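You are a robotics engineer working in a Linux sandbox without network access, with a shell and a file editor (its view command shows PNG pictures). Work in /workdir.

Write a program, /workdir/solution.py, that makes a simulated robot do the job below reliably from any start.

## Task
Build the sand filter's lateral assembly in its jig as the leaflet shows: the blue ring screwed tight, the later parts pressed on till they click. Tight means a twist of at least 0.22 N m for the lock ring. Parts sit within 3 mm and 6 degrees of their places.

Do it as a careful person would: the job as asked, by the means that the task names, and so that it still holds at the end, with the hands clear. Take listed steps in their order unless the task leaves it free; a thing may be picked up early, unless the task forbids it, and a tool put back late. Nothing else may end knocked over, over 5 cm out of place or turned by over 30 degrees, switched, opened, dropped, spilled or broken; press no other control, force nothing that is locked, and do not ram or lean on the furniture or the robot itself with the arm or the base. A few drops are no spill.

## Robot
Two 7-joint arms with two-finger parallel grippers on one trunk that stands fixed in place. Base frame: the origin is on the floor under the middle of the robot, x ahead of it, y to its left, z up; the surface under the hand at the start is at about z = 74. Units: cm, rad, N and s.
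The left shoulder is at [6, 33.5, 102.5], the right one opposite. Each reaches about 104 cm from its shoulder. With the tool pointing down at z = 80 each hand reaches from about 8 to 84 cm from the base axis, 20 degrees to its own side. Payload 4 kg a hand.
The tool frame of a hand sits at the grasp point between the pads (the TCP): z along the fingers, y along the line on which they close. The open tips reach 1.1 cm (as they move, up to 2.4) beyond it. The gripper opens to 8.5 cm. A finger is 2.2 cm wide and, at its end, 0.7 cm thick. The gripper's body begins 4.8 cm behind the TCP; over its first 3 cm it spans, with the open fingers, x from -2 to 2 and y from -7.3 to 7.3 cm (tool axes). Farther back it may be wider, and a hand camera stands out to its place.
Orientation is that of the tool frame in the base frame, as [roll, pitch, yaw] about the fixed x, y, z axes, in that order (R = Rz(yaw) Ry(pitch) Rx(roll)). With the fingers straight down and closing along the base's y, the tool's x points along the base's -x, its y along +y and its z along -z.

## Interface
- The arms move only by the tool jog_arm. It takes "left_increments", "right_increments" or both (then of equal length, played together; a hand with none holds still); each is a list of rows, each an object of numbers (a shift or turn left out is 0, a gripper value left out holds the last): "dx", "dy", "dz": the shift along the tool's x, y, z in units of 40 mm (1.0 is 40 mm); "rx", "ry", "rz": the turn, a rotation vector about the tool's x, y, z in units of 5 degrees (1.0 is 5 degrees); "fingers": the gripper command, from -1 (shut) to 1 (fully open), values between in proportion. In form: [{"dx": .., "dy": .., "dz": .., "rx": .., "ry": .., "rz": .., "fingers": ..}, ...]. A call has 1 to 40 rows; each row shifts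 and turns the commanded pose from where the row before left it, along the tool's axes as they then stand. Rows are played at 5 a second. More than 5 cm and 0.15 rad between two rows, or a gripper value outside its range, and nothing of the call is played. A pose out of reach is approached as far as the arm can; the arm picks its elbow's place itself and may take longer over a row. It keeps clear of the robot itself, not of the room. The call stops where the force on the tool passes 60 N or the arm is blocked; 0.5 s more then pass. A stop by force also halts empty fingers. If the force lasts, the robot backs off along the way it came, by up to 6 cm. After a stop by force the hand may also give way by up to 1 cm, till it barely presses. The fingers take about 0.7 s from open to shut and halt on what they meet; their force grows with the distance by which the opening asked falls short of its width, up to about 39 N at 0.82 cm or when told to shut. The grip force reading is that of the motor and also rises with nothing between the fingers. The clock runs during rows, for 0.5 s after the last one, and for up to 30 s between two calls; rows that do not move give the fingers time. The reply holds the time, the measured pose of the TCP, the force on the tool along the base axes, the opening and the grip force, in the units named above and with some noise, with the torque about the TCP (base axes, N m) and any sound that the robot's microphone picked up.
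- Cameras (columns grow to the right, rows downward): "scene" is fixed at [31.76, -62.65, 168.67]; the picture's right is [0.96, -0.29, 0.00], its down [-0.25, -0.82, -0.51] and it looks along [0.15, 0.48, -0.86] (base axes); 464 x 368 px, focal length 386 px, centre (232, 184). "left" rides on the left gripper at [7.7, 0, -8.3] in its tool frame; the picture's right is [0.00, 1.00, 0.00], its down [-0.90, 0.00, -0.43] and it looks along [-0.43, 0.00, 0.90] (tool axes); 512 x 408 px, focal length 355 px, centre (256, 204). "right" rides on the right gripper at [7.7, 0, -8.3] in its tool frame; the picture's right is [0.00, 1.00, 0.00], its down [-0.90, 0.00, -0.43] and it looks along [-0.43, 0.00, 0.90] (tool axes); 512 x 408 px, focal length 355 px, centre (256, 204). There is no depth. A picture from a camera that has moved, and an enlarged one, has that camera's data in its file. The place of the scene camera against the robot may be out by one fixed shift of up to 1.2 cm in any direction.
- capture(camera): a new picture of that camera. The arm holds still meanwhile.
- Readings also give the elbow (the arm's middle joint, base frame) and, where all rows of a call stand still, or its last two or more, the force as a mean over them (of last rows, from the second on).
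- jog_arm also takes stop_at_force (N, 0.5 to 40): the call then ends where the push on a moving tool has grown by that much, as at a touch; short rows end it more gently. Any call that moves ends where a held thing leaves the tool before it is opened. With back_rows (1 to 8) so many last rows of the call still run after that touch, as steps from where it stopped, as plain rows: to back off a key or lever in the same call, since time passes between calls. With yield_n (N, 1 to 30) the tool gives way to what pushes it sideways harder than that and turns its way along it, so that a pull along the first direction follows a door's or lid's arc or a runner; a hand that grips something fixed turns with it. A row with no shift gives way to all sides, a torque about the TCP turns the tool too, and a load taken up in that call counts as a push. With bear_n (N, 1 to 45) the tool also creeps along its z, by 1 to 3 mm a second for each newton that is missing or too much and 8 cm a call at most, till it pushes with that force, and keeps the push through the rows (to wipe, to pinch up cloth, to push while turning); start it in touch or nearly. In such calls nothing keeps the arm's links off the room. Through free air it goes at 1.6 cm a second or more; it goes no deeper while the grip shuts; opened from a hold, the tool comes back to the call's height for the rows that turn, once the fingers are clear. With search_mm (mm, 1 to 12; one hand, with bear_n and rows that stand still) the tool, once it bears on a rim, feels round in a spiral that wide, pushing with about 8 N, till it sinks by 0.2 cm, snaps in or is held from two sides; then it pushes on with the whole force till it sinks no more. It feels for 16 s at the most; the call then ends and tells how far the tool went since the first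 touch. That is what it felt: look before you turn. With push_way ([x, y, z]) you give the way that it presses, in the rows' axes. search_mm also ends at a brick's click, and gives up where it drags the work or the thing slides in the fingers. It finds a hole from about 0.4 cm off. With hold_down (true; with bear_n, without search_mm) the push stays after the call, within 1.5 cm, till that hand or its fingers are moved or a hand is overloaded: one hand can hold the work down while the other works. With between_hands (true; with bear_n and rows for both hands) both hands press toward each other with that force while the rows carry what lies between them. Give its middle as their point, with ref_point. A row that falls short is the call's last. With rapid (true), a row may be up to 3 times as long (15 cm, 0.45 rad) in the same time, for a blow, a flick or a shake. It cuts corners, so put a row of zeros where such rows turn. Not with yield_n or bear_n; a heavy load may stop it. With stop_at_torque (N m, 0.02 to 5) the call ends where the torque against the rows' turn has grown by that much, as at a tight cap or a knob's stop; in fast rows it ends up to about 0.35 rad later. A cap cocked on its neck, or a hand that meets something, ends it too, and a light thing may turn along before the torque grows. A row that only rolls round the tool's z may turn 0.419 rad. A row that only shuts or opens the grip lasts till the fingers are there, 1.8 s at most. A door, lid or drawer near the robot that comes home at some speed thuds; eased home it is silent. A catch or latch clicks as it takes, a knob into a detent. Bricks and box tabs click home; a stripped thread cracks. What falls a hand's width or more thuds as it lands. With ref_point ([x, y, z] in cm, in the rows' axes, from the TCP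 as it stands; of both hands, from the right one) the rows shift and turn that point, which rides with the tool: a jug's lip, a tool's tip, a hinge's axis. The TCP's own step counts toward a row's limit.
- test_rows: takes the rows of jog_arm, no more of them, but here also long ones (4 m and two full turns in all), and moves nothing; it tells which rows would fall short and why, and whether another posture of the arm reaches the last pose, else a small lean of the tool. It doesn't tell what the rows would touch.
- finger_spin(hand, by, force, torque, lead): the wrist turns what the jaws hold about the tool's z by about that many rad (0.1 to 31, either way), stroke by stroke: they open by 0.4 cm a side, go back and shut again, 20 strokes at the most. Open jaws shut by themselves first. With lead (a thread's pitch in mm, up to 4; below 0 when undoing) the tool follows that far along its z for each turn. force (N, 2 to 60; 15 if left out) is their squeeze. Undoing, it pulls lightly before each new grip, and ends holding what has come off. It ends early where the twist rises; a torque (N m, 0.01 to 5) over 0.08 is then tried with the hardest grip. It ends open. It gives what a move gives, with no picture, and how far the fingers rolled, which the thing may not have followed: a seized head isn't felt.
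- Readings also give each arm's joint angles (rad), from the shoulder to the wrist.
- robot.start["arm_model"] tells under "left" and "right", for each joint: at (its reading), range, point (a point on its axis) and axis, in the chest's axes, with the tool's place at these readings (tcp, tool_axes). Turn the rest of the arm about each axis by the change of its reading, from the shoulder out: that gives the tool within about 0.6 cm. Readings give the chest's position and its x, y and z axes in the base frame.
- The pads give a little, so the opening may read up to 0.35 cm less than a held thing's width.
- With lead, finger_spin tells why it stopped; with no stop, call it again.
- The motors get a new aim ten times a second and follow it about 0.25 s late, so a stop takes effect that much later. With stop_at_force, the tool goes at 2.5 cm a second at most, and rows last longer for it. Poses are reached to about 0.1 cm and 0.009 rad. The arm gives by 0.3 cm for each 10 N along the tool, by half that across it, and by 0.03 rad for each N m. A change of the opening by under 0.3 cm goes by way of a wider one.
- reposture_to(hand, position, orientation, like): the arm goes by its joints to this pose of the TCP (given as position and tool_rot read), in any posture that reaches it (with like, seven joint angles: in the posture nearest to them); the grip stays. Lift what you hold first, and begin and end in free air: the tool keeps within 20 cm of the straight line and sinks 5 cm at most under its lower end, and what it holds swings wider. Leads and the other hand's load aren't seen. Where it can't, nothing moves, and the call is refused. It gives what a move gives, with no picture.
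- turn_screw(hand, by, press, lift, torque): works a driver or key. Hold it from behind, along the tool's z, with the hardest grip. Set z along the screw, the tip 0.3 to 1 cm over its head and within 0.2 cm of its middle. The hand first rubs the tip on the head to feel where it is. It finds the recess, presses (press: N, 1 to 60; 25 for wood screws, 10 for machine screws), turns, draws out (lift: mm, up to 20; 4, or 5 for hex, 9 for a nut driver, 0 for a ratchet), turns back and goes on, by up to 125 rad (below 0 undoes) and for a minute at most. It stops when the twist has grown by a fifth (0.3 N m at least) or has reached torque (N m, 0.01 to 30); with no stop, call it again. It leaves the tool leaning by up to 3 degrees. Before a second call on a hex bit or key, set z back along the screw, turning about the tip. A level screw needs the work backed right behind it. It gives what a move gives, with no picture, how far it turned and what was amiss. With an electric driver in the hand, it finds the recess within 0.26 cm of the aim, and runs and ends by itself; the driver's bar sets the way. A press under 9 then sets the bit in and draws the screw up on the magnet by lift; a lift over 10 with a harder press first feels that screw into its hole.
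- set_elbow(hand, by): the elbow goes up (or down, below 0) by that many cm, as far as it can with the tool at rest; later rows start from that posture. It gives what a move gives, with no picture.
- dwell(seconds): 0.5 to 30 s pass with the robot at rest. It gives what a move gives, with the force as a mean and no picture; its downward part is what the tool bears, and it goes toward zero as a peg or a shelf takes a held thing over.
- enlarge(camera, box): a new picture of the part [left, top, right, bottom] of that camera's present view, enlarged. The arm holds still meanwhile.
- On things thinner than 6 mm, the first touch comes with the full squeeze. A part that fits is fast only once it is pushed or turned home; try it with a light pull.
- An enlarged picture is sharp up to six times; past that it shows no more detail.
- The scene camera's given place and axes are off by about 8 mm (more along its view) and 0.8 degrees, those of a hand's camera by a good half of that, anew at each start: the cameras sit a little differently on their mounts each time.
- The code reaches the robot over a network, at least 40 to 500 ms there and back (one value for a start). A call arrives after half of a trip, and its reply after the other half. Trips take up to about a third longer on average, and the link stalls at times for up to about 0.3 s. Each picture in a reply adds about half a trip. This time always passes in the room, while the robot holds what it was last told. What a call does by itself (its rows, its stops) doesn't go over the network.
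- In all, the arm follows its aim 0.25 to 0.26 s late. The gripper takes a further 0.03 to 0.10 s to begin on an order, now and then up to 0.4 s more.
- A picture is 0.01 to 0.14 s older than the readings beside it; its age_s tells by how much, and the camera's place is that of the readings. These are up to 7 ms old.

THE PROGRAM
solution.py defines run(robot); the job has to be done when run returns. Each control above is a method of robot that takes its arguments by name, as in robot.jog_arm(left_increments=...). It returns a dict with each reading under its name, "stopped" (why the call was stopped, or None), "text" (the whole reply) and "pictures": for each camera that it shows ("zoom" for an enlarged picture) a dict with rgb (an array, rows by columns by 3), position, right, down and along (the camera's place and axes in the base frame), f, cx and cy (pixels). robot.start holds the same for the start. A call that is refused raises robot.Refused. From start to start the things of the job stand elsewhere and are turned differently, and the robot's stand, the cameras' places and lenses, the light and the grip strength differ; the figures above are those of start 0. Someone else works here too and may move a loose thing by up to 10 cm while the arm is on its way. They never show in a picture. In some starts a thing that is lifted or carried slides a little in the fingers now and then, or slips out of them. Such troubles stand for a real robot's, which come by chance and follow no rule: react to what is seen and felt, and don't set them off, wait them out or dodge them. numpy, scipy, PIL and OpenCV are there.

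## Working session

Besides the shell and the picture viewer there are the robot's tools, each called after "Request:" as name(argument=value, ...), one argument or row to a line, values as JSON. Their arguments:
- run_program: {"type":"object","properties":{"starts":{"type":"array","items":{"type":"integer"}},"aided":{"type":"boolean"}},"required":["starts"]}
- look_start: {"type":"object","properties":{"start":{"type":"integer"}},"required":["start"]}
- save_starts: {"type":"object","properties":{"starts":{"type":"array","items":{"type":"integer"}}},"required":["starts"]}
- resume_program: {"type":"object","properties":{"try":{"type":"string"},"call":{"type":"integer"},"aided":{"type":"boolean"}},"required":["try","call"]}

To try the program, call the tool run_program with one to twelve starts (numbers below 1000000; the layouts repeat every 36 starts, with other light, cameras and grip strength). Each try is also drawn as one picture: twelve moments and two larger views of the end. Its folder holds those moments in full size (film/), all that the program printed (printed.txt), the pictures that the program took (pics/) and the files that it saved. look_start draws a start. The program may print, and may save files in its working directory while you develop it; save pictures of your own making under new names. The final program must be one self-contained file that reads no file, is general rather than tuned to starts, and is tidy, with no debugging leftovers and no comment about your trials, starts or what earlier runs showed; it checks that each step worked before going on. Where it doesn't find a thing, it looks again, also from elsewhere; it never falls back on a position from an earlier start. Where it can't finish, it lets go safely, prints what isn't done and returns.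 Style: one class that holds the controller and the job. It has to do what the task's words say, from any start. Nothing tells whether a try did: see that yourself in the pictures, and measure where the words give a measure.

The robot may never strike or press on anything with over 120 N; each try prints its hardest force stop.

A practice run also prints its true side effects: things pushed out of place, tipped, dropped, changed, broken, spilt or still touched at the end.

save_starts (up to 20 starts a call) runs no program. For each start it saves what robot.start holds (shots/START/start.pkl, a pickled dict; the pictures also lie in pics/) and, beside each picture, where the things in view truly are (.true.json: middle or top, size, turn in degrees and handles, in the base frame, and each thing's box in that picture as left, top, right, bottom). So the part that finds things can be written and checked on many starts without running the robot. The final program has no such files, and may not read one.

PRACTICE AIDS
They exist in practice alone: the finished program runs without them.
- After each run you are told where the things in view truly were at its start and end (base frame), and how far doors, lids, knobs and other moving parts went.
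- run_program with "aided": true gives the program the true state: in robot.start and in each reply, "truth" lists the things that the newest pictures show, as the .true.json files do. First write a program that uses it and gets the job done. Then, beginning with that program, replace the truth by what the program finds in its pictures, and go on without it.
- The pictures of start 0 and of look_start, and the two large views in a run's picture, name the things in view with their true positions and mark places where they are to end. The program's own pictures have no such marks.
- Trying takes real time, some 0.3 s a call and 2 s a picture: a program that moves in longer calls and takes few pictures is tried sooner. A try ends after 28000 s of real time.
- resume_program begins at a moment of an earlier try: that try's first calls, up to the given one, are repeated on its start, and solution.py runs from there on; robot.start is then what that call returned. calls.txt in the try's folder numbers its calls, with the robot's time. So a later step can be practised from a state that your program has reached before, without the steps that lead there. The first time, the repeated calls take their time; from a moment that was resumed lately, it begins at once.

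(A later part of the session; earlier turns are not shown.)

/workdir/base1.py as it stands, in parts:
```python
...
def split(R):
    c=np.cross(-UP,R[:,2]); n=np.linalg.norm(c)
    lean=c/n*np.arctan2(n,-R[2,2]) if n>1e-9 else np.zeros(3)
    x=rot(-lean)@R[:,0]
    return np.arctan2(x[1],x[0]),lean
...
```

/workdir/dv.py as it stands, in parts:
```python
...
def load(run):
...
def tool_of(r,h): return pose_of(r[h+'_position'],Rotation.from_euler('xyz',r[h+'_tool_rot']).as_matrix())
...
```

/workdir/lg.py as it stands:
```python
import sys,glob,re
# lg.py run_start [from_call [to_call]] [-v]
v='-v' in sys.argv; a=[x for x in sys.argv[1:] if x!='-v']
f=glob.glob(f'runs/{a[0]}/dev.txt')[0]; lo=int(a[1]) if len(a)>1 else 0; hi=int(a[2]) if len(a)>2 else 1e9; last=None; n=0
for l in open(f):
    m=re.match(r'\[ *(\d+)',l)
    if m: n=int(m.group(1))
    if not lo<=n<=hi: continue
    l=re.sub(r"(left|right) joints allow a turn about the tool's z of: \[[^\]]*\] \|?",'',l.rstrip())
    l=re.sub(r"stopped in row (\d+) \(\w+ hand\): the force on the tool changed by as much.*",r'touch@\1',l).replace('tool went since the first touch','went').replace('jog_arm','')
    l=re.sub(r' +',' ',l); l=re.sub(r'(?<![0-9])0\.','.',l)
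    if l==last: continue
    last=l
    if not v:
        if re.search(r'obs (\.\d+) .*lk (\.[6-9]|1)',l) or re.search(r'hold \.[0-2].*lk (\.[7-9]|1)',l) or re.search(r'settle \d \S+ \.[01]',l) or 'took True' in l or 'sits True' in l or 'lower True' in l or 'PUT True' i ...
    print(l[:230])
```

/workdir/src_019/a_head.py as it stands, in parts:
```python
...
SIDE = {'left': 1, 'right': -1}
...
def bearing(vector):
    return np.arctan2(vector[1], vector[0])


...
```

Request:
run_program(
  starts=[5,7,9,13,18,19],
  aided=true,
)

```text
start 5: the program ran to its end; ended at 844 s after 380 calls; force stops 0; side effects: none; picture: runs/021_start5/film.png
truly, at the start (base frame, cm): slotted lateral middle [32.4, 13.8, 75.2], turned -77.0 degrees; slotted lateral middle [39.9, 22.6, 76.1], turned -89.0 degrees; slotted lateral middle [44.7, 24.4, 76.1], turned 89.0 degrees; slotted lateral middle [49.5, 24.3, 76.1], turned 89.0 degrees; slotted lateral middle [55.1, -24.0, 75.2], turned 72.0 degrees; slotted lateral middle [39.6, -27.9, 76.1], turned -79.0 degrees; slotted lateral middle [44.3, -27.0, 76.1], turned -79.0 degrees; slotted lateral middle [41.6, -41.5, 75.2], turned -157.0 degrees; hub cover middle [62.5, 23.5, 74.9], turned -50.0 degrees; lock ring middle [54.5, 48.1, 74.8], turned -44.0 degrees; standpipe middle [33.9, -10.7, 83.5], turned 67.0 degrees; air bleed tube middle [63.2, -20.1, 82.0], turned -79.0 degrees; bleed screen middle [63.7, -12.8, 75.3], turned 3.0 degrees; diffuser cup middle [82.0, -32.3, 76.5], turned -54.0 degrees; sand shield middle [44.5, 38.9, 75.4], turned 14.0 degrees; filter hub middle [49.5, -0.5, 78.5], turned -90.0 degrees
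truly, at the end (base frame, cm): slotted lateral middle [40.6, 3.2, 77.1], turned 157.0 degrees; slotted lateral middle [40.5, -4.3, 77.1], turned -157.0 degrees; slotted lateral middle [58.4, 3.1, 77.1], turned 21.0 degrees; slotted lateral middle [53.3, 8.4, 77.1], turned 66.0 degrees; slotted lateral middle [45.7, 8.4, 77.1], turned 113.0 degrees; slotted lateral middle [58.5, -4.1, 77.1], turned -22.0 degrees; slotted lateral middle [53.3, -9.4, 77.1], turned -66.0 degrees; slotted lateral middle [45.8, -9.5, 77.1], turned -113.0 degrees; hub cover middle [49.4, -0.6, 79.7], turned -89.0 degrees; lock ring middle [49.5, -0.5, 81.4], turned -110.0 degrees; standpipe middle [49.5, -0.5, 87.7], turned 61.0 degrees; air bleed tube middle [45.8, -0.6, 83.4], turned -51.0 degrees; bleed screen middle [45.8, -0.6, 90.2], turned 21.0 degrees; diffuser cup middle [49.5, -0.5, 97.7], turned -15.0 degrees; sand shield middle [49.5, -0.5, 101.0], turned -34.0 degrees; sample tube middle [45.5, 55.0, 77.8], turned -90.0 degrees
The assembly is complete.
clock 843.7 calls 380

start 7: the program ran to its end; ended at 998 s after 406 calls; force stops 0; side effects: none; picture: runs/021_start7/film.png
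truly, at the start (base frame, cm): slotted lateral middle [36.3, 20.0, 76.1], turned 90.0 degrees; slotted lateral middle [41.1, 20.0, 76.1], turned 90.0 degrees; slotted lateral middle [31.8, 6.7, 75.2], turned -83.0 degrees; slotted lateral middle [46.2, 38.8, 75.2], turned 64.0 degrees; slotted lateral middle [36.5, -31.1, 76.1], turned -30.0 degrees; slotted lateral middle [34.5, -18.8, 75.2], turned 112.0 degrees; slotted lateral middle [45.6, -44.9, 75.2], turned -8.0 degrees; slotted lateral middle [70.6, -26.9, 75.2], turned 87.0 degrees; hub cover middle [66.1, 22.2, 74.9], turned -57.0 degrees; lock ring middle [66.7, 38.2, 74.8], turned 173.0 degrees; standpipe middle [60.9, -22.8, 83.5], turned 107.0 degrees; air bleed tube middle [62.4, -28.2, 82.0], turned -97.0 degrees; bleed screen middle [32.5, -43.4, 75.3], turned 135.0 degrees; diffuser cup middle [60.6, -46.5, 76.5], turned 15.0 degrees; sand shield middle [37.0, 33.7, 75.4], turned -92.0 degrees; lateral board middle [43.5, 20.0, 74.6], turned -90.0 degrees
truly, at the end (base frame, cm): slotted lateral middle [40.6, -9.2, 77.1], turned -157.0 degrees; slotted lateral middle [45.8, 3.4, 77.1], turned 113.0 degrees; slotted lateral middle [45.8, -14.5, 77.1], turned -113.0 degrees; slotted lateral middle [53.2, 3.4, 77.1], turned 67.0 degrees; slotted lateral middle [58.4, -9.2, 77.1], turned -23.0 degrees; slotted lateral middle [40.6, -1.8, 77.1], turned 157.0 degrees; slotted lateral middle [58.5, -1.7, 77.1], turned 23.0 degrees; slotted lateral middle [53.4, -14.4, 77.1], turned -66.0 degrees; hub cover middle [49.5, -5.6, 79.7], turned -89.0 degrees; lock ring middle [49.5, -5.5, 81.4], turned 111.0 degrees; standpipe middle [49.5, -5.5, 87.7], turned 126.0 degrees; air bleed tube middle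 [45.8, -5.5, 83.4], turned -67.0 degrees; bleed screen middle [45.8, -5.5, 90.2], turned -166.0 degrees; diffuser cup middle [49.5, -5.5, 97.7], turned 60.0 degrees; sand shield middle [49.5, -5.5, 101.0], turned 171.0 degrees; twin comparator block middle [45.5, 60.5, 78.0], turned -86.0 degrees
The assembly is complete.
clock 997.6 calls 406

start 9: the program ran to its end; ended at 925 s after 383 calls; force stops 0; side effects: none; picture: runs/021_start9/film.png
truly, at the start (base frame, cm): slotted lateral middle [35.8, 17.5, 75.2], turned 70.0 degrees; slotted lateral middle [40.1, 33.3, 76.1], turned 84.0 degrees; slotted lateral middle [44.8, 32.8, 76.1], turned 84.0 degrees; slotted lateral middle [56.7, 34.5, 75.7], turned 32.0 degrees; slotted lateral middle [36.3, -24.6, 76.1], turned 93.0 degrees; slotted lateral middle [64.7, -34.8, 75.2], turned 92.0 degrees; slotted lateral middle [38.3, -13.2, 75.2], turned -5.0 degrees; slotted lateral middle [61.3, -21.1, 75.2], turned -93.0 degrees; hub cover middle [62.3, 23.1, 74.9], turned -118.0 degrees; lock ring middle [71.4, 44.0, 74.8], turned -135.0 degrees; standpipe middle [68.4, 2.2, 83.5], turned -139.0 degrees; air bleed tube middle [72.5, -15.4, 82.0], turned -124.0 degrees; bleed screen middle [68.8, -32.7, 75.3], turned 8.0 degrees; diffuser cup middle [37.5, -35.0, 76.5], turned 95.0 degrees; sand shield middle [40.3, 48.5, 75.4], turned -114.0 degrees; filter hub middle [49.5, 4.5, 78.5], turned -90.0 degrees
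truly, at the end (base frame, cm): slotted lateral middle [53.1, 13.5, 77.1], turned 68.0 degrees; slotted lateral middle [45.8, -4.5, 77.1], turned -112.0 degrees; slotted lateral middle [40.6, 0.9, 77.1], turned -159.0 degrees; slotted lateral middle [58.4, 8.3, 77.2], turned 23.0 degrees; slotted lateral middle [45.9, 13.4, 77.1], turned 112.0 degrees; slotted lateral middle [40.6, 8.2, 77.1], turned 157.0 degrees; slotted lateral middle [58.5, 0.9, 77.1], turned -21.0 degrees; slotted lateral middle [53.3, -4.5, 77.1], turned -67.0 degrees; hub cover middle [49.5, 4.5, 79.7], turned -90.0 degrees; lock ring middle [49.5, 4.5, 81.4], turned 166.0 degrees; standpipe middle [49.5, 4.5, 87.7], turned -125.0 degrees; air bleed tube middle [45.8, 4.5, 83.4], turned -94.0 degrees; bleed screen middle [45.8, 4.5, 90.2], turned 55.0 degrees; diffuser cup middle [49.5, 4.5, 97.7], turned 173.0 degrees; sand shield middle [49.5, 4.5, 101.0], turned -170.0 degrees; sample tube middle [45.5, 60.0, 77.8], turned -90.0 degrees
The assembly is complete.
clock 924.6 calls 383

start 13: the program ran to its end; ended at 1002 s after 382 calls; force stops 0; side effects: none; picture: runs/021_start13/film.png
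truly, at the start (base frame, cm): slotted lateral middle [46.2, 10.6, 75.2], turned 9.0 degrees; slotted lateral middle [36.4, 4.9, 75.2], turned -87.0 degrees; slotted lateral middle [37.3, 18.7, 75.2], turned -88.0 degrees; slotted lateral middle [71.3, -1.3, 75.2], turned -70.0 degrees; slotted lateral middle [42.6, -31.9, 76.1], turned -90.0 degrees; slotted lateral middle [46.3, -45.7, 75.2], turned -177.0 degrees; slotted lateral middle [40.7, -17.7, 75.2], turned -61.0 degrees; slotted lateral middle [51.9, -32.3, 76.1], turned 154.0 degrees; hub cover middle [68.6, 16.1, 74.9], turned -8.0 degrees; lock ring middle [69.1, 36.3, 74.8], turned -146.0 degrees; standpipe middle [75.2, -41.7, 83.5], turned 5.0 degrees; air bleed tube middle [70.8, -30.6, 82.0], turned -88.0 degrees; bleed screen middle [59.7, -42.5, 75.3], turned -88.0 degrees; diffuser cup middle [68.0, -48.4, 76.5], turned -173.0 degrees; sand shield middle [49.2, 33.5, 75.4], turned 96.0 degrees; lateral board middle [49.8, -31.9, 74.6], turned -90.0 degrees
truly, at the end (base frame, cm): slotted lateral middle [63.4, -1.7, 77.1], turned 24.0 degrees; slotted lateral middle [45.6, -9.2, 77.1], turned -157.0 degrees; slotted lateral middle [63.4, -9.2, 77.1], turned -23.0 degrees; slotted lateral middle [58.2, 3.4, 77.1], turned 66.0 degrees; slotted lateral middle [58.2, -14.4, 77.1], turned -67.0 degrees; slotted lateral middle [50.8, 3.4, 77.1], turned 112.0 degrees; slotted lateral middle [50.7, -14.4, 77.1], turned -114.0 degrees; slotted lateral middle [45.6, -1.7, 77.1], turned 157.0 degrees; hub cover middle [54.4, -5.4, 79.7], turned -89.0 degrees; lock ring middle [54.5, -5.5, 81.4], turned 158.0 degrees; standpipe middle [54.5, -5.5, 87.7], turned 45.0 degrees; air bleed tube middle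 [50.8, -5.5, 83.4], turned -61.0 degrees; bleed screen middle [50.8, -5.5, 90.2], turned -49.0 degrees; diffuser cup middle [54.5, -5.5, 97.7], turned -127.0 degrees; sand shield middle [54.5, -5.5, 101.0], turned 94.0 degrees; red stopper middle [42.5, 57.5, 75.1], turned -90.0 degrees
The assembly is complete.
clock 1002.3 calls 382

start 18: the program ran to its end; ended at 937 s after 393 calls; force stops 0; side effects: none; picture: runs/021_start18/film.png
truly, at the start (base frame, cm): slotted lateral middle [34.2, 38.6, 76.1], turned 81.0 degrees; slotted lateral middle [39.0, 37.9, 76.1], turned 81.0 degrees; slotted lateral middle [37.7, 25.3, 75.2], turned 3.0 degrees; slotted lateral middle [73.3, 50.4, 75.2], turned 116.0 degrees; slotted lateral middle [37.2, -37.6, 75.2], turned 45.0 degrees; slotted lateral middle [40.3, -31.6, 75.2], turned 160.0 degrees; slotted lateral middle [56.0, -7.5, 75.2], turned 2.0 degrees; slotted lateral middle [31.3, 9.3, 75.2], turned 84.0 degrees; hub cover middle [62.5, 33.5, 74.9], turned -50.0 degrees; lock ring middle [60.9, 48.2, 74.8], turned -70.0 degrees; standpipe middle [69.5, -18.6, 83.5], turned 109.0 degrees; air bleed tube middle [62.5, -13.5, 82.0], turned -90.0 degrees; bleed screen middle [71.6, -30.1, 75.3], turned 35.0 degrees; diffuser cup middle [55.3, -31.8, 76.5], turned -86.0 degrees; sand shield middle [44.5, 57.2, 75.4], turned -29.0 degrees; filter hub middle [49.5, 9.5, 78.5], turned -90.0 degrees
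truly, at the end (base frame, cm): slotted lateral middle [45.8, 0.5, 77.1], turned -112.0 degrees; slotted lateral middle [53.1, 0.5, 77.1], turned -69.0 degrees; slotted lateral middle [58.5, 5.7, 77.1], turned -24.0 degrees; slotted lateral middle [53.1, 18.5, 77.1], turned 69.0 degrees; slotted lateral middle [45.9, 18.5, 77.1], turned 111.0 degrees; slotted lateral middle [40.6, 5.8, 77.1], turned -157.0 degrees; slotted lateral middle [58.4, 13.1, 77.1], turned 22.0 degrees; slotted lateral middle [40.5, 13.1, 77.1], turned 159.0 degrees; hub cover middle [49.5, 9.4, 79.7], turned -89.0 degrees; lock ring middle [49.5, 9.5, 81.4], turned -127.0 degrees; standpipe middle [49.5, 9.5, 87.7], turned 140.0 degrees; air bleed tube middle [45.8, 9.5, 83.4], turned -64.0 degrees; bleed screen middle [45.8, 9.5, 90.2], turned 82.0 degrees; diffuser cup middle [49.5, 9.5, 97.7], turned -45.0 degrees; sand shield middle [49.5, 9.5, 101.0], turned -86.0 degrees; sample tube middle [45.5, 65.0, 77.8], turned -90.0 degrees
The assembly is complete.
clock 937.1 calls 393

start 19: the program ran to its end; ended at 1105 s after 423 calls; force stops 0; side effects: none; picture: runs/021_start19/film.png
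truly, at the start (base frame, cm): slotted lateral middle [31.3, 8.7, 75.2], turned -141.0 degrees; slotted lateral middle [46.1, 39.1, 75.2], turned -73.0 degrees; slotted lateral middle [40.1, 21.2, 76.1], turned 90.0 degrees; slotted lateral middle [44.9, 21.1, 76.1], turned 90.0 degrees; slotted lateral middle [32.2, -30.4, 76.1], turned -85.0 degrees; slotted lateral middle [36.7, -41.6, 75.2], turned 24.0 degrees; slotted lateral middle [60.6, -17.1, 75.2], turned 95.0 degrees; slotted lateral middle [35.5, -49.2, 75.2], turned 13.0 degrees; hub cover middle [57.7, 19.2, 74.9], turned -56.0 degrees; lock ring middle [63.3, 35.4, 74.8], turned -93.0 degrees; standpipe middle [66.8, -38.2, 83.5], turned 151.0 degrees; air bleed tube middle [57.1, -28.5, 82.0], turned -91.0 degrees; bleed screen middle [26.7, -18.1, 75.3], turned 165.0 degrees; diffuser cup middle [55.7, -43.8, 76.5], turned 162.0 degrees; sand shield middle [37.9, 40.3, 75.4], turned -158.0 degrees; filter hub middle [44.5, -5.5, 78.5], turned -90.0 degrees
truly, at the end (base frame, cm): slotted lateral middle [35.6, -1.8, 77.1], turned 157.0 degrees; slotted lateral middle [35.5, -9.2, 77.1], turned -158.0 degrees; slotted lateral middle [40.8, -14.4, 77.1], turned -112.0 degrees; slotted lateral middle [53.4, -1.9, 77.1], turned 21.0 degrees; slotted lateral middle [48.3, -14.4, 77.1], turned -66.0 degrees; slotted lateral middle [48.2, 3.4, 77.1], turned 66.0 degrees; slotted lateral middle [53.4, -9.1, 77.1], turned -21.0 degrees; slotted lateral middle [40.9, 3.5, 77.1], turned 111.0 degrees; hub cover middle [44.5, -5.6, 79.7], turned -90.0 degrees; lock ring middle [44.5, -5.5, 81.4], turned -157.0 degrees; standpipe middle [44.5, -5.5, 87.7], turned -173.0 degrees; air bleed tube middle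 [40.8, -5.5, 83.4], turned -45.0 degrees; bleed screen middle [40.8, -5.5, 90.2], turned 171.0 degrees; diffuser cup middle [44.5, -5.5, 97.7], turned -150.0 degrees; sand shield middle [44.5, -5.5, 101.0], turned 111.0 degrees; twin comparator block middle [40.5, 60.5, 78.0], turned -86.0 degrees
The assembly is complete.
clock 1104.7 calls 423
```

```bash
cd /workdir; rm -rf src_021; cp -r src src_021; for s in 5 7 9 13 18 19; do echo == $s; python3 lg.py 021_start$s | grep -v '^\[.*TAKE' | grep -v 'cal \|stock\|SURVEY' | cut -c1-170; done
```

```text
== 5
[ 0 0] UNTANGLE [-.813, .688, -1.614, 1.555, .688, 1.609, 2.36]
[ 2 6] UNTANGLE [.188, .412, -.524, 1.44, .208, 1.346, 2.421]
[ 57 156] inspect diffuser cup True was .73 (81.97,-32.29,76.52) (.00,.00,1.00) lk .89 .06 err(-.03,.01,.02)
[ 63 172] inspect bleed screen True was .65 (63.69,-12.76,75.36) (-.00,.00,1.00) lk .92 err(-.01,.04,.06)
[ 69 184] inspect air bleed tube True was .75 (63.17,-20.10,82.22) (-.01,.01,1.00) lk .73 .71 .70 err(-.03,.00,.22)
[228 484] REVIEW
[272 562] ~ finger_spin fingers rolled: 7.994 | strokes: 4
[273 596] ~ finger_spin fingers rolled: 7.994 | strokes: 4
[274 630] ~ finger_spin fingers rolled: 2.513 | strokes: 3 | stopped: the twist at the wrist rose to the torque asked for
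[281 671] inspect lock ring True was .96 (49.50,-.41,81.37) (-.00,.00,1.00) lk .99 err(.00,.09,-.03)
[281 671] TIGHTEN True
[293 699] hold .32 (-.13,-.02,6.30) (-.00,-.00,-1.00) lk .78 err(-.04,.04,-.02)
[334 760] ~ search the right went: [.04, .0, -.08] | heard: snap | stopped in row 2 (right hand): it sank and bears again, or is held from two sides; the commanded pose i
[368 824] hold .41 (-.09,-.05,2.52) (.00,-.00,-1.00) lk .94 err(-.05,.09,.03)
== 7
[ 0 0] UNTANGLE [-.075, .25, -.616, 1.47, .145, 1.468, 2.601]
[ 2 3] UNTANGLE [-.559, .372, -1.265, 1.545, .354, 1.485, 2.424]
[ 57 165] inspect diffuser cup True was .77 (60.62,-46.60,76.49) (-.00,-.00,1.00) lk .88 .08 err(.02,-.10,-.01)
[ 63 181] inspect bleed screen True was .82 (32.49,-43.48,75.39) (.00,-.00,1.00) lk .93 err(-.01,-.08,.09)
[ 69 195] inspect air bleed tube True was .70 (62.45,-28.25,82.08) (-.00,-.01,1.00) lk .70 .69 .42 err(.05,-.05,.08)
[226 528] lower False (-.03,.02,-.08)
[245 575] REVIEW
[297 677] ~ finger_spin fingers rolled: 7.994 | strokes: 4
[298 711] ~ finger_spin fingers rolled: 7.994 | strokes: 5
[299 756] ~ finger_spin fingers rolled: 2.985 | strokes: 4 | stopped: the twist at the wrist rose to the torque asked for
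[306 795] inspect lock ring True was .93 (49.50,-5.58,81.36) (-.00,.01,1.00) lk 1.00 err(.00,-.08,-.04)
[306 795] TIGHTEN True
[357 892] hold .14 (-1.47,-.04,10.12) (.18,.01,-.98) lk .67 err(-.04,-.08,-.03)
== 9
[ 0 0] UNTANGLE [-.803, .546, -1.374, 1.618, .541, 1.428, 2.517]
[ 2 5] UNTANGLE [.216, .614, -.494, 1.155, .279, 1.436, 2.473]
[ 57 159] inspect diffuser cup True was .66 (37.51,-34.94,76.49) (-.00,-.00,1.00) lk .85 .10 err(.01,.06,-.01)
[ 63 176] inspect bleed screen True was .72 (68.85,-32.66,75.36) (-.00,.00,1.00) lk .90 err(.05,.04,.06)
[ 69 188] inspect air bleed tube True was .70 (72.54,-15.47,82.20) (-.00,.01,1.00) lk .72 .60 .50 err(.04,-.07,.20)
[ 76 211] inspect hub cover True was .82 (62.32,23.12,74.89) (-.01,-.00,1.00) lk .90 .79 .79 err(.02,.02,-.01)
[228 534] REVIEW
[274 620] ~ finger_spin fingers rolled: 7.994 | strokes: 4
[275 654] ~ finger_spin fingers rolled: 7.994 | strokes: 4
[276 689] ~ finger_spin fingers rolled: 2.653 | strokes: 3 | stopped: the twist at the wrist rose to the torque asked for
[283 730] inspect lock ring True was .92 (49.50,4.51,81.31) (.00,-.00,1.00) lk .99 err(-.00,.01,-.09)
[283 730] TIGHTEN True
[295 760] hold .43 (-.51,.05,6.22) (.14,-.01,-.99) lk .90 err(.01,.02,.03)
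[341 833] ~ search the right went: [-.05, .05, -.35] | heard: snap | stopped in row 2 (right hand): it sank and bears again, or is held from two sides; the commanded pose
[358 864] ~ search the right went: [-.01, -.11, -3.56] | heard: snap | stopped in row 2 (right hand): it sank and bears again, or is held from two sides; the commanded po
[361 874] obs None (49.57,4.30,94.30) lk .35 err(.07,-.20,-3.40)
== 13
[ 0 0] UNTANGLE [.099, .305, -.508, 1.412, .148, 1.461, 2.539]
[ 2 3] UNTANGLE [-.452, .499, -1.054, 1.447, .433, 1.443, 2.539]
[ 57 168] inspect diffuser cup True was .72 (68.08,-48.31,76.51) (-.00,-.00,1.00) lk .88 .06 err(.08,.09,.01)
[ 63 185] inspect standpipe True was .73 (75.29,-41.64,83.51) (-.00,-.00,1.00) lk .90 .62 err(.09,.06,.01)
[ 69 196] inspect bleed screen True was .69 (59.74,-42.46,75.35) (-.00,.00,1.00) lk .92 err(.04,.04,.05)
[ 75 209] inspect air bleed tube True was .61 (70.87,-30.48,82.14) (.00,-.01,1.00) lk .79 .75 .41 err(.07,.12,.14)
[ 82 234] inspect hub cover True was .85 (68.69,16.17,74.88) (-.00,-.00,1.00) lk .93 .83 .83 err(.09,.07,-.02)
[240 593] REVIEW
[282 681] ~ finger_spin fingers rolled: 7.994 | strokes: 4
[283 715] ~ finger_spin fingers rolled: 7.994 | strokes: 4
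[284 759] ~ finger_spin fingers rolled: 3.019 | strokes: 4 | stopped: the twist at the wrist rose to the torque asked for
[291 798] inspect lock ring True was .98 (54.52,-5.45,81.35) (-.00,.00,1.00) lk 1.00 err(.02,.05,-.05)
[291 798] TIGHTEN True
[326 869] ~ search the right went: [-.11, -.32, -.75] | heard: snap | stopped in row 2 (right hand): it sank and bears again, or is held from two sides; the commanded pos
== 18
[ 0 0] UNTANGLE [.482, .387, .909, 1.4, -.304, 1.499, -2.73]
[ 2 3] UNTANGLE [.485, .475, -.213, 1.391, .101, 1.286, 2.438]
[ 57 150] inspect sand shield True was .85 (44.57,57.15,75.51) (-.01,.00,1.00) lk .98 err(.07,-.05,.11)
[ 64 171] inspect diffuser cup True was .64 (55.30,-31.79,76.51) (-.00,.00,1.00) lk .88 .15 err(.00,.01,.01)
[ 70 188] inspect standpipe True was .74 (69.48,-18.66,83.53) (-.00,.00,1.00) lk .78 .55 err(-.02,-.06,.03)
[ 76 198] inspect bleed screen True was .73 (71.52,-30.17,75.36) (.00,.00,1.00) lk .93 err(-.08,-.07,.06)
[ 82 209] inspect air bleed tube True was .56 (62.50,-13.54,82.14) (-.00,-.00,1.00) lk .66 .63 .63 err(.00,-.04,.14)
[ 89 241] inspect lateral True was .85 (73.35,50.36,75.29) (-.44,.90,-.01) lk .97 .76 err(.05,-.04,.09)
[134 342] hold .3 (-.20,-.06,2.00) (-1.00,-.00,-.01) lk .79 err(.11,.03,-.05)
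[234 546] REVIEW
[284 633] ~ finger_spin fingers rolled: 7.994 | strokes: 4
[285 667] ~ finger_spin fingers rolled: 7.994 | strokes: 4
[286 701] ~ finger_spin fingers rolled: 2.653 | strokes: 3 | stopped: the twist at the wrist rose to the torque asked for
[293 743] inspect lock ring True was .96 (49.52,9.51,81.38) (-.01,.01,1.00) lk .99 err(.02,.01,-.02)
[293 743] TIGHTEN True
[350 845] ~ search the right went: [-.03, .01, -.09] | heard: snap | stopped in row 2 (right hand): it sank and bears again, or is held from two sides; the commanded pose
== 19
[ 0 0] UNTANGLE [-.15, .295, -.401, 1.515, .117, 1.356, 2.882]
[ 2 3] UNTANGLE [-.251, .532, -.902, 1.384, .414, 1.421, 2.499]
[ 57 170] inspect diffuser cup True was .72 (55.78,-43.90,76.55) (-.00,.00,1.00) lk .87 .15 err(.08,-.10,.05)
[ 63 188] inspect standpipe True was .80 (66.83,-38.26,83.52) (-.00,.00,1.00) lk .89 .61 err(.03,-.06,.02)
[ 69 201] inspect bleed screen True was .81 (26.76,-18.13,75.34) (-.00,.00,1.00) lk .96 err(.06,-.03,.04)
[ 75 214] inspect air bleed tube True was .75 (57.16,-28.51,82.10) (-.00,-.00,1.00) lk .67 .66 .65 err(.06,-.01,.10)
[171 467] ~ stopped in row 13 (right hand): the held thing left the tool; the commanded pose is now the measured one
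[171 471] TRAVEL SHORT (47.73,-13.32,84.90) (47.73,-13.25,84.49) [.49, .583, .082, 1.751, -.07, .805, 1.59]
[171 471] FIND_AGAIN lateral (48.26,-14.59,83.12)
[177 484] PUT False
[237 608] REVIEW
[251 641] ~ stopped in row 7 (left hand): the held thing left the tool; the commanded pose is now the measured one
[251 643] TRAVEL SHORT (53.26,7.04,84.07) (44.47,-5.60,87.14) [.052, .932, -.869, 1.424, .735, 1.134, 1.127]
[251 643] FIND_AGAIN hub cover (53.25,7.05,82.15)
[257 657] PUT False
[267 679] hold .88 (.06,.04,2.39) (.03,-.00,-1.00) lk .85 err(-.02,-.01,.06)
[294 732] ~ finger_spin fingers rolled: 7.994 | strokes: 4
[295 766] ~ finger_spin fingers rolled: 7.994 | strokes: 4
[296 800] ~ finger_spin fingers rolled: 2.513 | strokes: 3 | stopped: the twist at the wrist rose to the torque asked for
[303 843] inspect lock ring True was .91 (44.48,-5.59,81.36) (-.01,.00,1.00) lk .99 err(-.02,-.09,-.04)
[303 843] TIGHTEN True
[319 881] ~ search the right went: [.07, -.12, -.27]
[319 898] lower False (.05,-.11,2.39)
[337 917] ~ search the right went: [.05, .15, -.24]
[337 934] lower False (.20,.20,2.35)
```

```bash
cd /workdir && python3 lg.py 021_start7 212 240 -v | cut -c1-170; python3 lg.py 021_start9 343 364 -v | cut -c1-170; python3 lg.py 021_start19 303 365 -v | cut -c1-170; python3 lg.py 021_start13 310 330 -v | cut -c1-170
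```

```text
[213 510] obs .12 (60.95,-22.82,83.51) lk .81 .81 err(.05,-.02,.01)
[214 512] took True w 3.14
[218 518] hold .25 (-.17,.06,10.15) (.00,.00,-1.00) lk .72 err(.01,-.09,-.15)
[221 520] hold .08 (-.20,.08,10.08) (.00,.00,-1.00) lk .79 err(-.01,-.16,-.10)
[225 526] settle 3 .11 .07
[226 526] ~ touch@7
[226 528] lower False (-.03,.02,-.08)
[229 532] obs .28 (70.36,-38.71,83.61) lk .85 err(.06,-.01,.11)
[229 532] PUT True
[229 532] TAKE lateral right (70.62,-26.95,75.27) cost 6.2 tilt 17/17 -> (-3.72,8.99,-1.35)
[231 547] obs .13 (70.65,-26.84,75.28) lk .98 err(.05,.06,.08)
[233 552] settle 1 .22 .08
[234 552] obs .04 (70.67,-26.82,75.30) lk .90 err(.07,.08,.10)
[235 554] took True w 2.55
[239 564] hold .12 (.09,.07,2.06) (.96,-.00,-.27) lk .95 err(-.01,-.12,.01)
[344 839] obs .62 (49.51,4.52,87.83) lk .85 err(.01,.02,.13)
[344 839] PUT True
[344 839] TAKE diffuser cup right (37.51,-34.94,76.49) cost .8 tilt 10/10 -> (.00,.00,19.20)
[346 845] obs .06 (37.47,-34.96,76.53) lk .88 err(-.03,.04,.03)
[348 849] settle 1 .23 .02
[349 849] obs .03 (37.45,-34.96,76.54) lk .91 err(-.05,.04,.04)
[350 851] took True w 5.63
[354 858] hold .07 (.13,-.04,2.70) (-.17,-.00,-.98) lk .83 err(-.04,-.01,.11)
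[356 862] settle 1 .13 .03
[357 862] ~ touch@6
[358 864] ~ search the right went: [-.01, -.11, -3.56] | heard: snap | stopped in row 2 (right hand): it sank and bears again, or is held from two sides; the commanded po
[358 871] lower True (-.01,-.10,-3.50)
[361 874] obs None (49.57,4.30,94.30) lk .35 err(.07,-.20,-3.40)
[361 874] PUT True
[361 874] TAKE sand shield left (40.33,48.55,75.44) cost 1.1 tilt 0/0 -> (.00,.00,22.50)
[303 843] inspect lock ring True was .91 (44.48,-5.59,81.36) (-.01,.00,1.00) lk .99 err(-.02,-.09,-.04)
[303 843] sits True (.01,-.01,-.06) .3
[303 843] TIGHTEN True
[303 843] TAKE air bleed tube right (57.16,-28.51,82.10) cost .7 tilt 0/0 -> (3.70,.00,4.90)
[306 861] obs .19 (57.09,-28.57,82.07) lk .90 err(-.01,-.07,.07)
[308 865] obs .11 (57.05,-28.62,82.04) lk .85 err(-.05,-.12,.04)
[309 867] took True w 1.19
[313 872] hold .12 (-.01,.07,5.94) (.00,-.00,-1.00) lk .85 err(.08,-.16,.03)
[317 879] settle 3 .08 .09
[318 879] ~ touch@6
[319 881] ~ search the right went: [.07, -.12, -.27]
[319 898] lower False (.05,-.11,2.39)
[323 903] hold .21 (-.09,.02,5.81) (.01,.01,-1.00) lk .84 err(.08,-.24,-.16)
[326 905] hold .25 (.02,-.01,5.70) (-.01,.01,-1.00) lk .84 err(.09,-.20,.01)
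[329 907] hold .18 (.14,-.01,5.66) (-.02,.01,-1.00) lk .85 err(-.00,-.07,.02)
[332 910] hold .17 (.03,-.01,5.70) (-.01,.01,-1.00) lk .86 err(.06,-.18,-.01)
[335 915] settle 2 .11 .04
[336 915] ~ touch@6
[337 917] ~ search the right went: [.05, .15, -.24]
[337 934] lower False (.20,.20,2.35)
[341 939] hold .24 (-.08,-.02,5.61) (.01,.01,-1.00) lk .81 err(.09,-.08,-.20)
[344 941] hold .24 (.01,-.04,5.41) (.00,.02,-1.00) lk .84 err(.04,.01,.01)
[347 943] hold .08 (.05,-.03,5.35) (.00,.01,-1.00) lk .85 err(.05,-.00,.06)
[349 946] ~ heard: snap | touch@16
[349 950] lower True (-.03,.03,.15)
[352 954] obs .16 (40.80,-5.58,83.56) lk .76 .76 err(.00,-.08,.16)
[352 954] PUT True
[352 954] TAKE bleed screen right (26.76,-18.13,75.34) cost 1.2 tilt 10/10 -> (3.70,.00,11.70)
[354 960] obs .07 (26.75,-18.12,75.38) lk .96 err(.05,-.02,.08)
[355 961] settle 1 .12 .08
[357 965] obs .05 (26.73,-18.11,75.36) lk .98 err(.03,-.01,.06)
[358 967] took True w 1.57
[362 972] hold .1 (-.13,.02,1.89) (-.15,.01,-.99) lk .79 err(-.02,-.02,.09)
[310 840] obs .13 (50.81,-5.46,83.56) lk .83 .83 err(.01,.14,.16)
[310 840] PUT True
[310 840] TAKE bleed screen right (59.74,-42.46,75.35) cost 1.1 tilt 10/10 -> (3.70,.00,11.70)
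[312 847] obs .19 (59.63,-42.58,75.26) lk .94 err(-.07,-.08,-.04)
[313 849] settle 1 .19 .11
[315 854] settle 1 .19 .08
[316 854] obs .08 (59.59,-42.63,75.23) lk .97 err(-.11,-.13,-.07)
[317 856] took True w 1.61
[321 862] hold .11 (-.14,.05,1.78) (-.17,-.01,-.99) lk .79 err(.03,-.13,-.05)
[324 867] settle 2 .12 .07
[325 867] ~ touch@6
[326 869] ~ search the right went: [-.11, -.32, -.75] | heard: snap | stopped in row 2 (right hand): it sank and bears again, or is held from two sides; the commanded pos
[326 877] lower True (-.06,-.15,-.03)
[329 881] obs .04 (50.79,-5.61,90.20) lk .88 err(-.01,-.11,-.00)
[329 881] PUT True
[329 881] TAKE standpipe right (75.29,-41.64,83.51) cost .7 tilt 10/10 -> (.00,.00,9.20)
```

```bash
cd /workdir && cat > t27.py <<'EOF'
from dv import *
import re
for run in sys.argv[1:]:
    d,L=load(run); T={}; last=None; cam={}
    for n,name,kw,r in L:
        if 'left_position' in r: last=r
        if name=='enlarge': T[n]=(kw['camera'],tool_of(last,kw['camera']))
    E={h:[] for h in SIDE}; C={}
    hubt=np.array([t for e in L for t in e[3].get('truth') or [] if t['name']=='filter hub'][0]['centre'])
    cal=pickle.load(open(d+'/cal.pkl','rb'))
    for l in open(d+'/dev.txt'):
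        m=re.match(r'\[ *(\d+) +\d+\] +(obs|hold) (\S+) .*lk (\S+).*err\((.*)\)',l)
        if m and m[3]!='None' and float(m[4])>.75:
            h,t=T[int(m[1])]; e=np.array(eval(m[5]))
            if np.linalg.norm(e)<.6: E[h].append((*e,*(e@t[:3,:3]),bearing(t[:3,0])))
    for h in SIDE:
        A=np.array(E[h]); az=A[:,6]
        M=np.zeros((2*len(A),4)); M[::2,0]=1; M[1::2,1]=1; M[::2,2]=np.cos(az); M[1::2,2]=np.sin(az); M[::2,3]=np.sin(az); M[1::2,3]=-np.cos(az)
        y=A[:,:2].ravel(); x=np.linalg.lstsq(M,y,rcond=None)[0]
        print(run,h[0],len(A),'hub err',np.round(cal['hub'][h][:3,3]-hubt,2),'base',np.round(x[:2],2),'tool',np.round(x[2:],2),'res',np.round((y-M@x).std(),3),'z',np.round(A[:,2].mean(),2))
EOF
python3 t27.py 021_start5 021_start7 021_start9 021_start13 021_start18 021_start19
```

```text
021_start5 l 27 hub err [-0.01  0.1   0.07] base [-0.    0.08] tool [-0.01  0.02] res 0.034 z 0.11
021_start5 r 41 hub err [ 0.    0.01 -0.01] base [-0.02  0.04] tool [0.05 0.02] res 0.041 z 0.11
021_start7 l 32 hub err [-0.01 -0.07  0.06] base [-0.04 -0.07] tool [-0.05  0.01] res 0.032 z 0.09
021_start7 r 36 hub err [ 0.01 -0.05 -0.02] base [ 0.02 -0.07] tool [0.07 0.01] res 0.044 z 0.05
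021_start9 l 30 hub err [-0.02  0.    0.05] base [-0.05 -0.01] tool [ 0.01 -0.04] res 0.068 z 0.06
021_start9 r 34 hub err [0.02 0.   0.08] base [-0.01  0.  ] tool [-0.03 -0.02] res 0.042 z 0.13
021_start13 l 32 hub err [ 0.03  0.03 -0.  ] base [-0.   -0.04] tool [ 0.09 -0.01] res 0.036 z 0.06
021_start13 r 38 hub err [0.03 0.06 0.02] base [0.04 0.  ] tool [-0.06 -0.03] res 0.049 z 0.09
021_start18 l 40 hub err [0.05 0.   0.02] base [0.07 0.02] tool [-0.01 -0.  ] res 0.042 z 0.06
021_start18 r 25 hub err [ 0.01 -0.04  0.04] base [0.02 0.01] tool [ 0.01 -0.  ] res 0.065 z 0.1
021_start19 l 29 hub err [-0.03 -0.08  0.02] base [-0.04 -0.07] tool [ 0.01 -0.02] res 0.038 z 0.05
021_start19 r 47 hub err [ 0.04 -0.04  0.01] base [ 0.03 -0.05] tool [ 0. -0.] res 0.052 z 0.07
```

```bash
cd /workdir; cat > t28.py <<'EOF'
from dv import *
import re
for run in sorted(glob.glob('runs/021_*')+glob.glob('runs/019_*')):
    d,L=load(run[5:]); kinds={}
    for l in open(d+'/dev.txt'):
        m=re.match(r'\[ *(\d+) +\d+\] TAKE (.*) (left|right)',l)
        if m: kinds[int(m[1])]=(m[2].split()[-1],m[3])
    out=[]
    for i,(n,name,kw,r) in enumerate(L):
        if name=='jog_arm' and ('snap' in r['text'] or 'search_mm' in kw):
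            k,h=kinds[max(x for x in kinds if x<n)]
            prev=L[i-1][3]
            out.append(f"{k}{'*' if 'search_mm' in kw else ''}{'' if 'snap' in r['text'] else '!'} F{r[h+'_wrist_force'][2]:.0f}"+(f" dz{r[h+'_position'][2]-prev[h+'_position'][2]:.1f}" if 'search_mm' in kw else '')+f" g{r[h+'_grasp_force']:.0f}")
    print(run[5:],' | '.join(out))
EOF
python3 t28.py
```

```text
019_start1 tube*! F8 dz-0.4 g21 | tube*! F8 dz-0.4 g21 | tube*! F8 dz-0.4 g21 | tube F-1 g21 | screen F1 g21 | standpipe* F0 dz-0.4 g21 | cup F-1 g21 | shield F-1 g21
019_start12 lateral*! F9 dz-1.2 g42 | tube* F0 dz-2.4 g41 | screen F1 g42 | standpipe F-1 g42 | cup* F1 dz-1.8 g42 | shield F-2 g42
019_start13 tube*! F8 dz-0.3 g40 | tube* F0 dz-2.7 g40 | screen F1 g40 | standpipe F-1 g40 | cup F-1 g40 | shield F1 g40
019_start14 tube F-0 g35 | screen F0 g35 | standpipe* F-0 dz-3.3 g35 | cup F-1 g35 | shield F-0 g35
019_start16 tube F1 g29 | screen F1 g28 | standpipe* F0 dz-0.1 g28 | cup F-1 g29 | shield F0 g29
019_start3 tube* F-0 dz-2.8 g26 | screen F-1 g26 | standpipe* F0 dz-0.1 g25 | cup F-1 g26 | shield F0 g26
019_start4 cover*! F0 dz-1.0 g42 | tube F-1 g44 | screen F2 g44 | standpipe F-2 g43 | cup F-1 g44 | shield F-0 g44
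019_start5 lateral*! F1 dz-1.0 g39 | lateral*! F1 dz-1.0 g39 | lateral*! F1 dz-1.2 g39 | tube*! F8 dz-0.2 g38 | tube F-1 g40 | screen F0 g39 | standpipe* F1 dz-0.1 g39 | cup F-2 g38 | shield F-2 g39
019_start6 tube*! F0 dz-8.0 g37 | tube*! F-0 dz-8.1 g38 | tube*! F7 dz-6.8 g37 | tube*! F6 dz-0.3 g37 | tube*! F0 dz-0.6 g38 | tube*! F8 dz-0.2 g38 | tube F1 g38 | screen* F-0 dz-0.8 g38 | standpipe* F1 dz-0.1 g38 | cup F-1 g37 | shield F-0 g38
019_start7 tube*! F1 dz-5.3 g20 | tube*! F0 dz-8.0 g20 | tube*! F1 dz-0.6 g16 | tube* F2 dz-3.7 g20 | tube*! F-1 dz-0.8 g20 | tube*! F4 dz-0.7 g19 | tube*! F5 dz-0.7 g20 | tube*! F0 dz-1.8 g20 | tube*! F4 dz-0.9 g20 | tube*! F4 dz-0.6 g20 | tube*! F-2 dz-1.3 g20 | tube*! F5 dz-0.1 g19 | tube*! F4 dz-0.5 g20
019_start8 cover*! F4 dz-1.5 g34 | tube F-0 g36 | screen* F0 dz-0.8 g36 | standpipe* F1 dz-0.1 g35 | cup F-2 g36 | shield F0 g36
019_start9 tube* F-0 dz-4.5 g21 | tube*! F0 dz-1.4 g22 | tube*! F4 dz-0.2 g22 | tube*! F4 dz-0.2 g22
021_start13 tube F0 g39 | screen* F1 dz-0.8 g40 | standpipe F-2 g39 | cup F0 g39 | shield F1 g40
021_start18 tube F1 g34 | screen F1 g34 | standpipe* F1 dz-0.1 g33 | cup F-1 g33 | shield F-1 g33
021_start19 tube*! F7 dz-0.2 g31 | tube*! F8 dz-0.3 g31 | tube F-2 g31 | screen F-1 g30 | standpipe F-2 g31 | cup F-2 g31 | shield F0 g31
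021_start5 tube F0 g39 | screen F1 g39 | standpipe* F1 dz-0.2 g39 | cup F1 g39 | shield F1 g39
021_start7 tube F1 g20 | screen F0 g20 | standpipe F-2 g20 | cup F-2 g20 | shield F-0 g20
021_start9 tube F-2 g21 | screen F-1 g22 | standpipe* F1 dz-0.4 g22 | cup* F-0 dz-5.3 g15 | shield F1 g22
```

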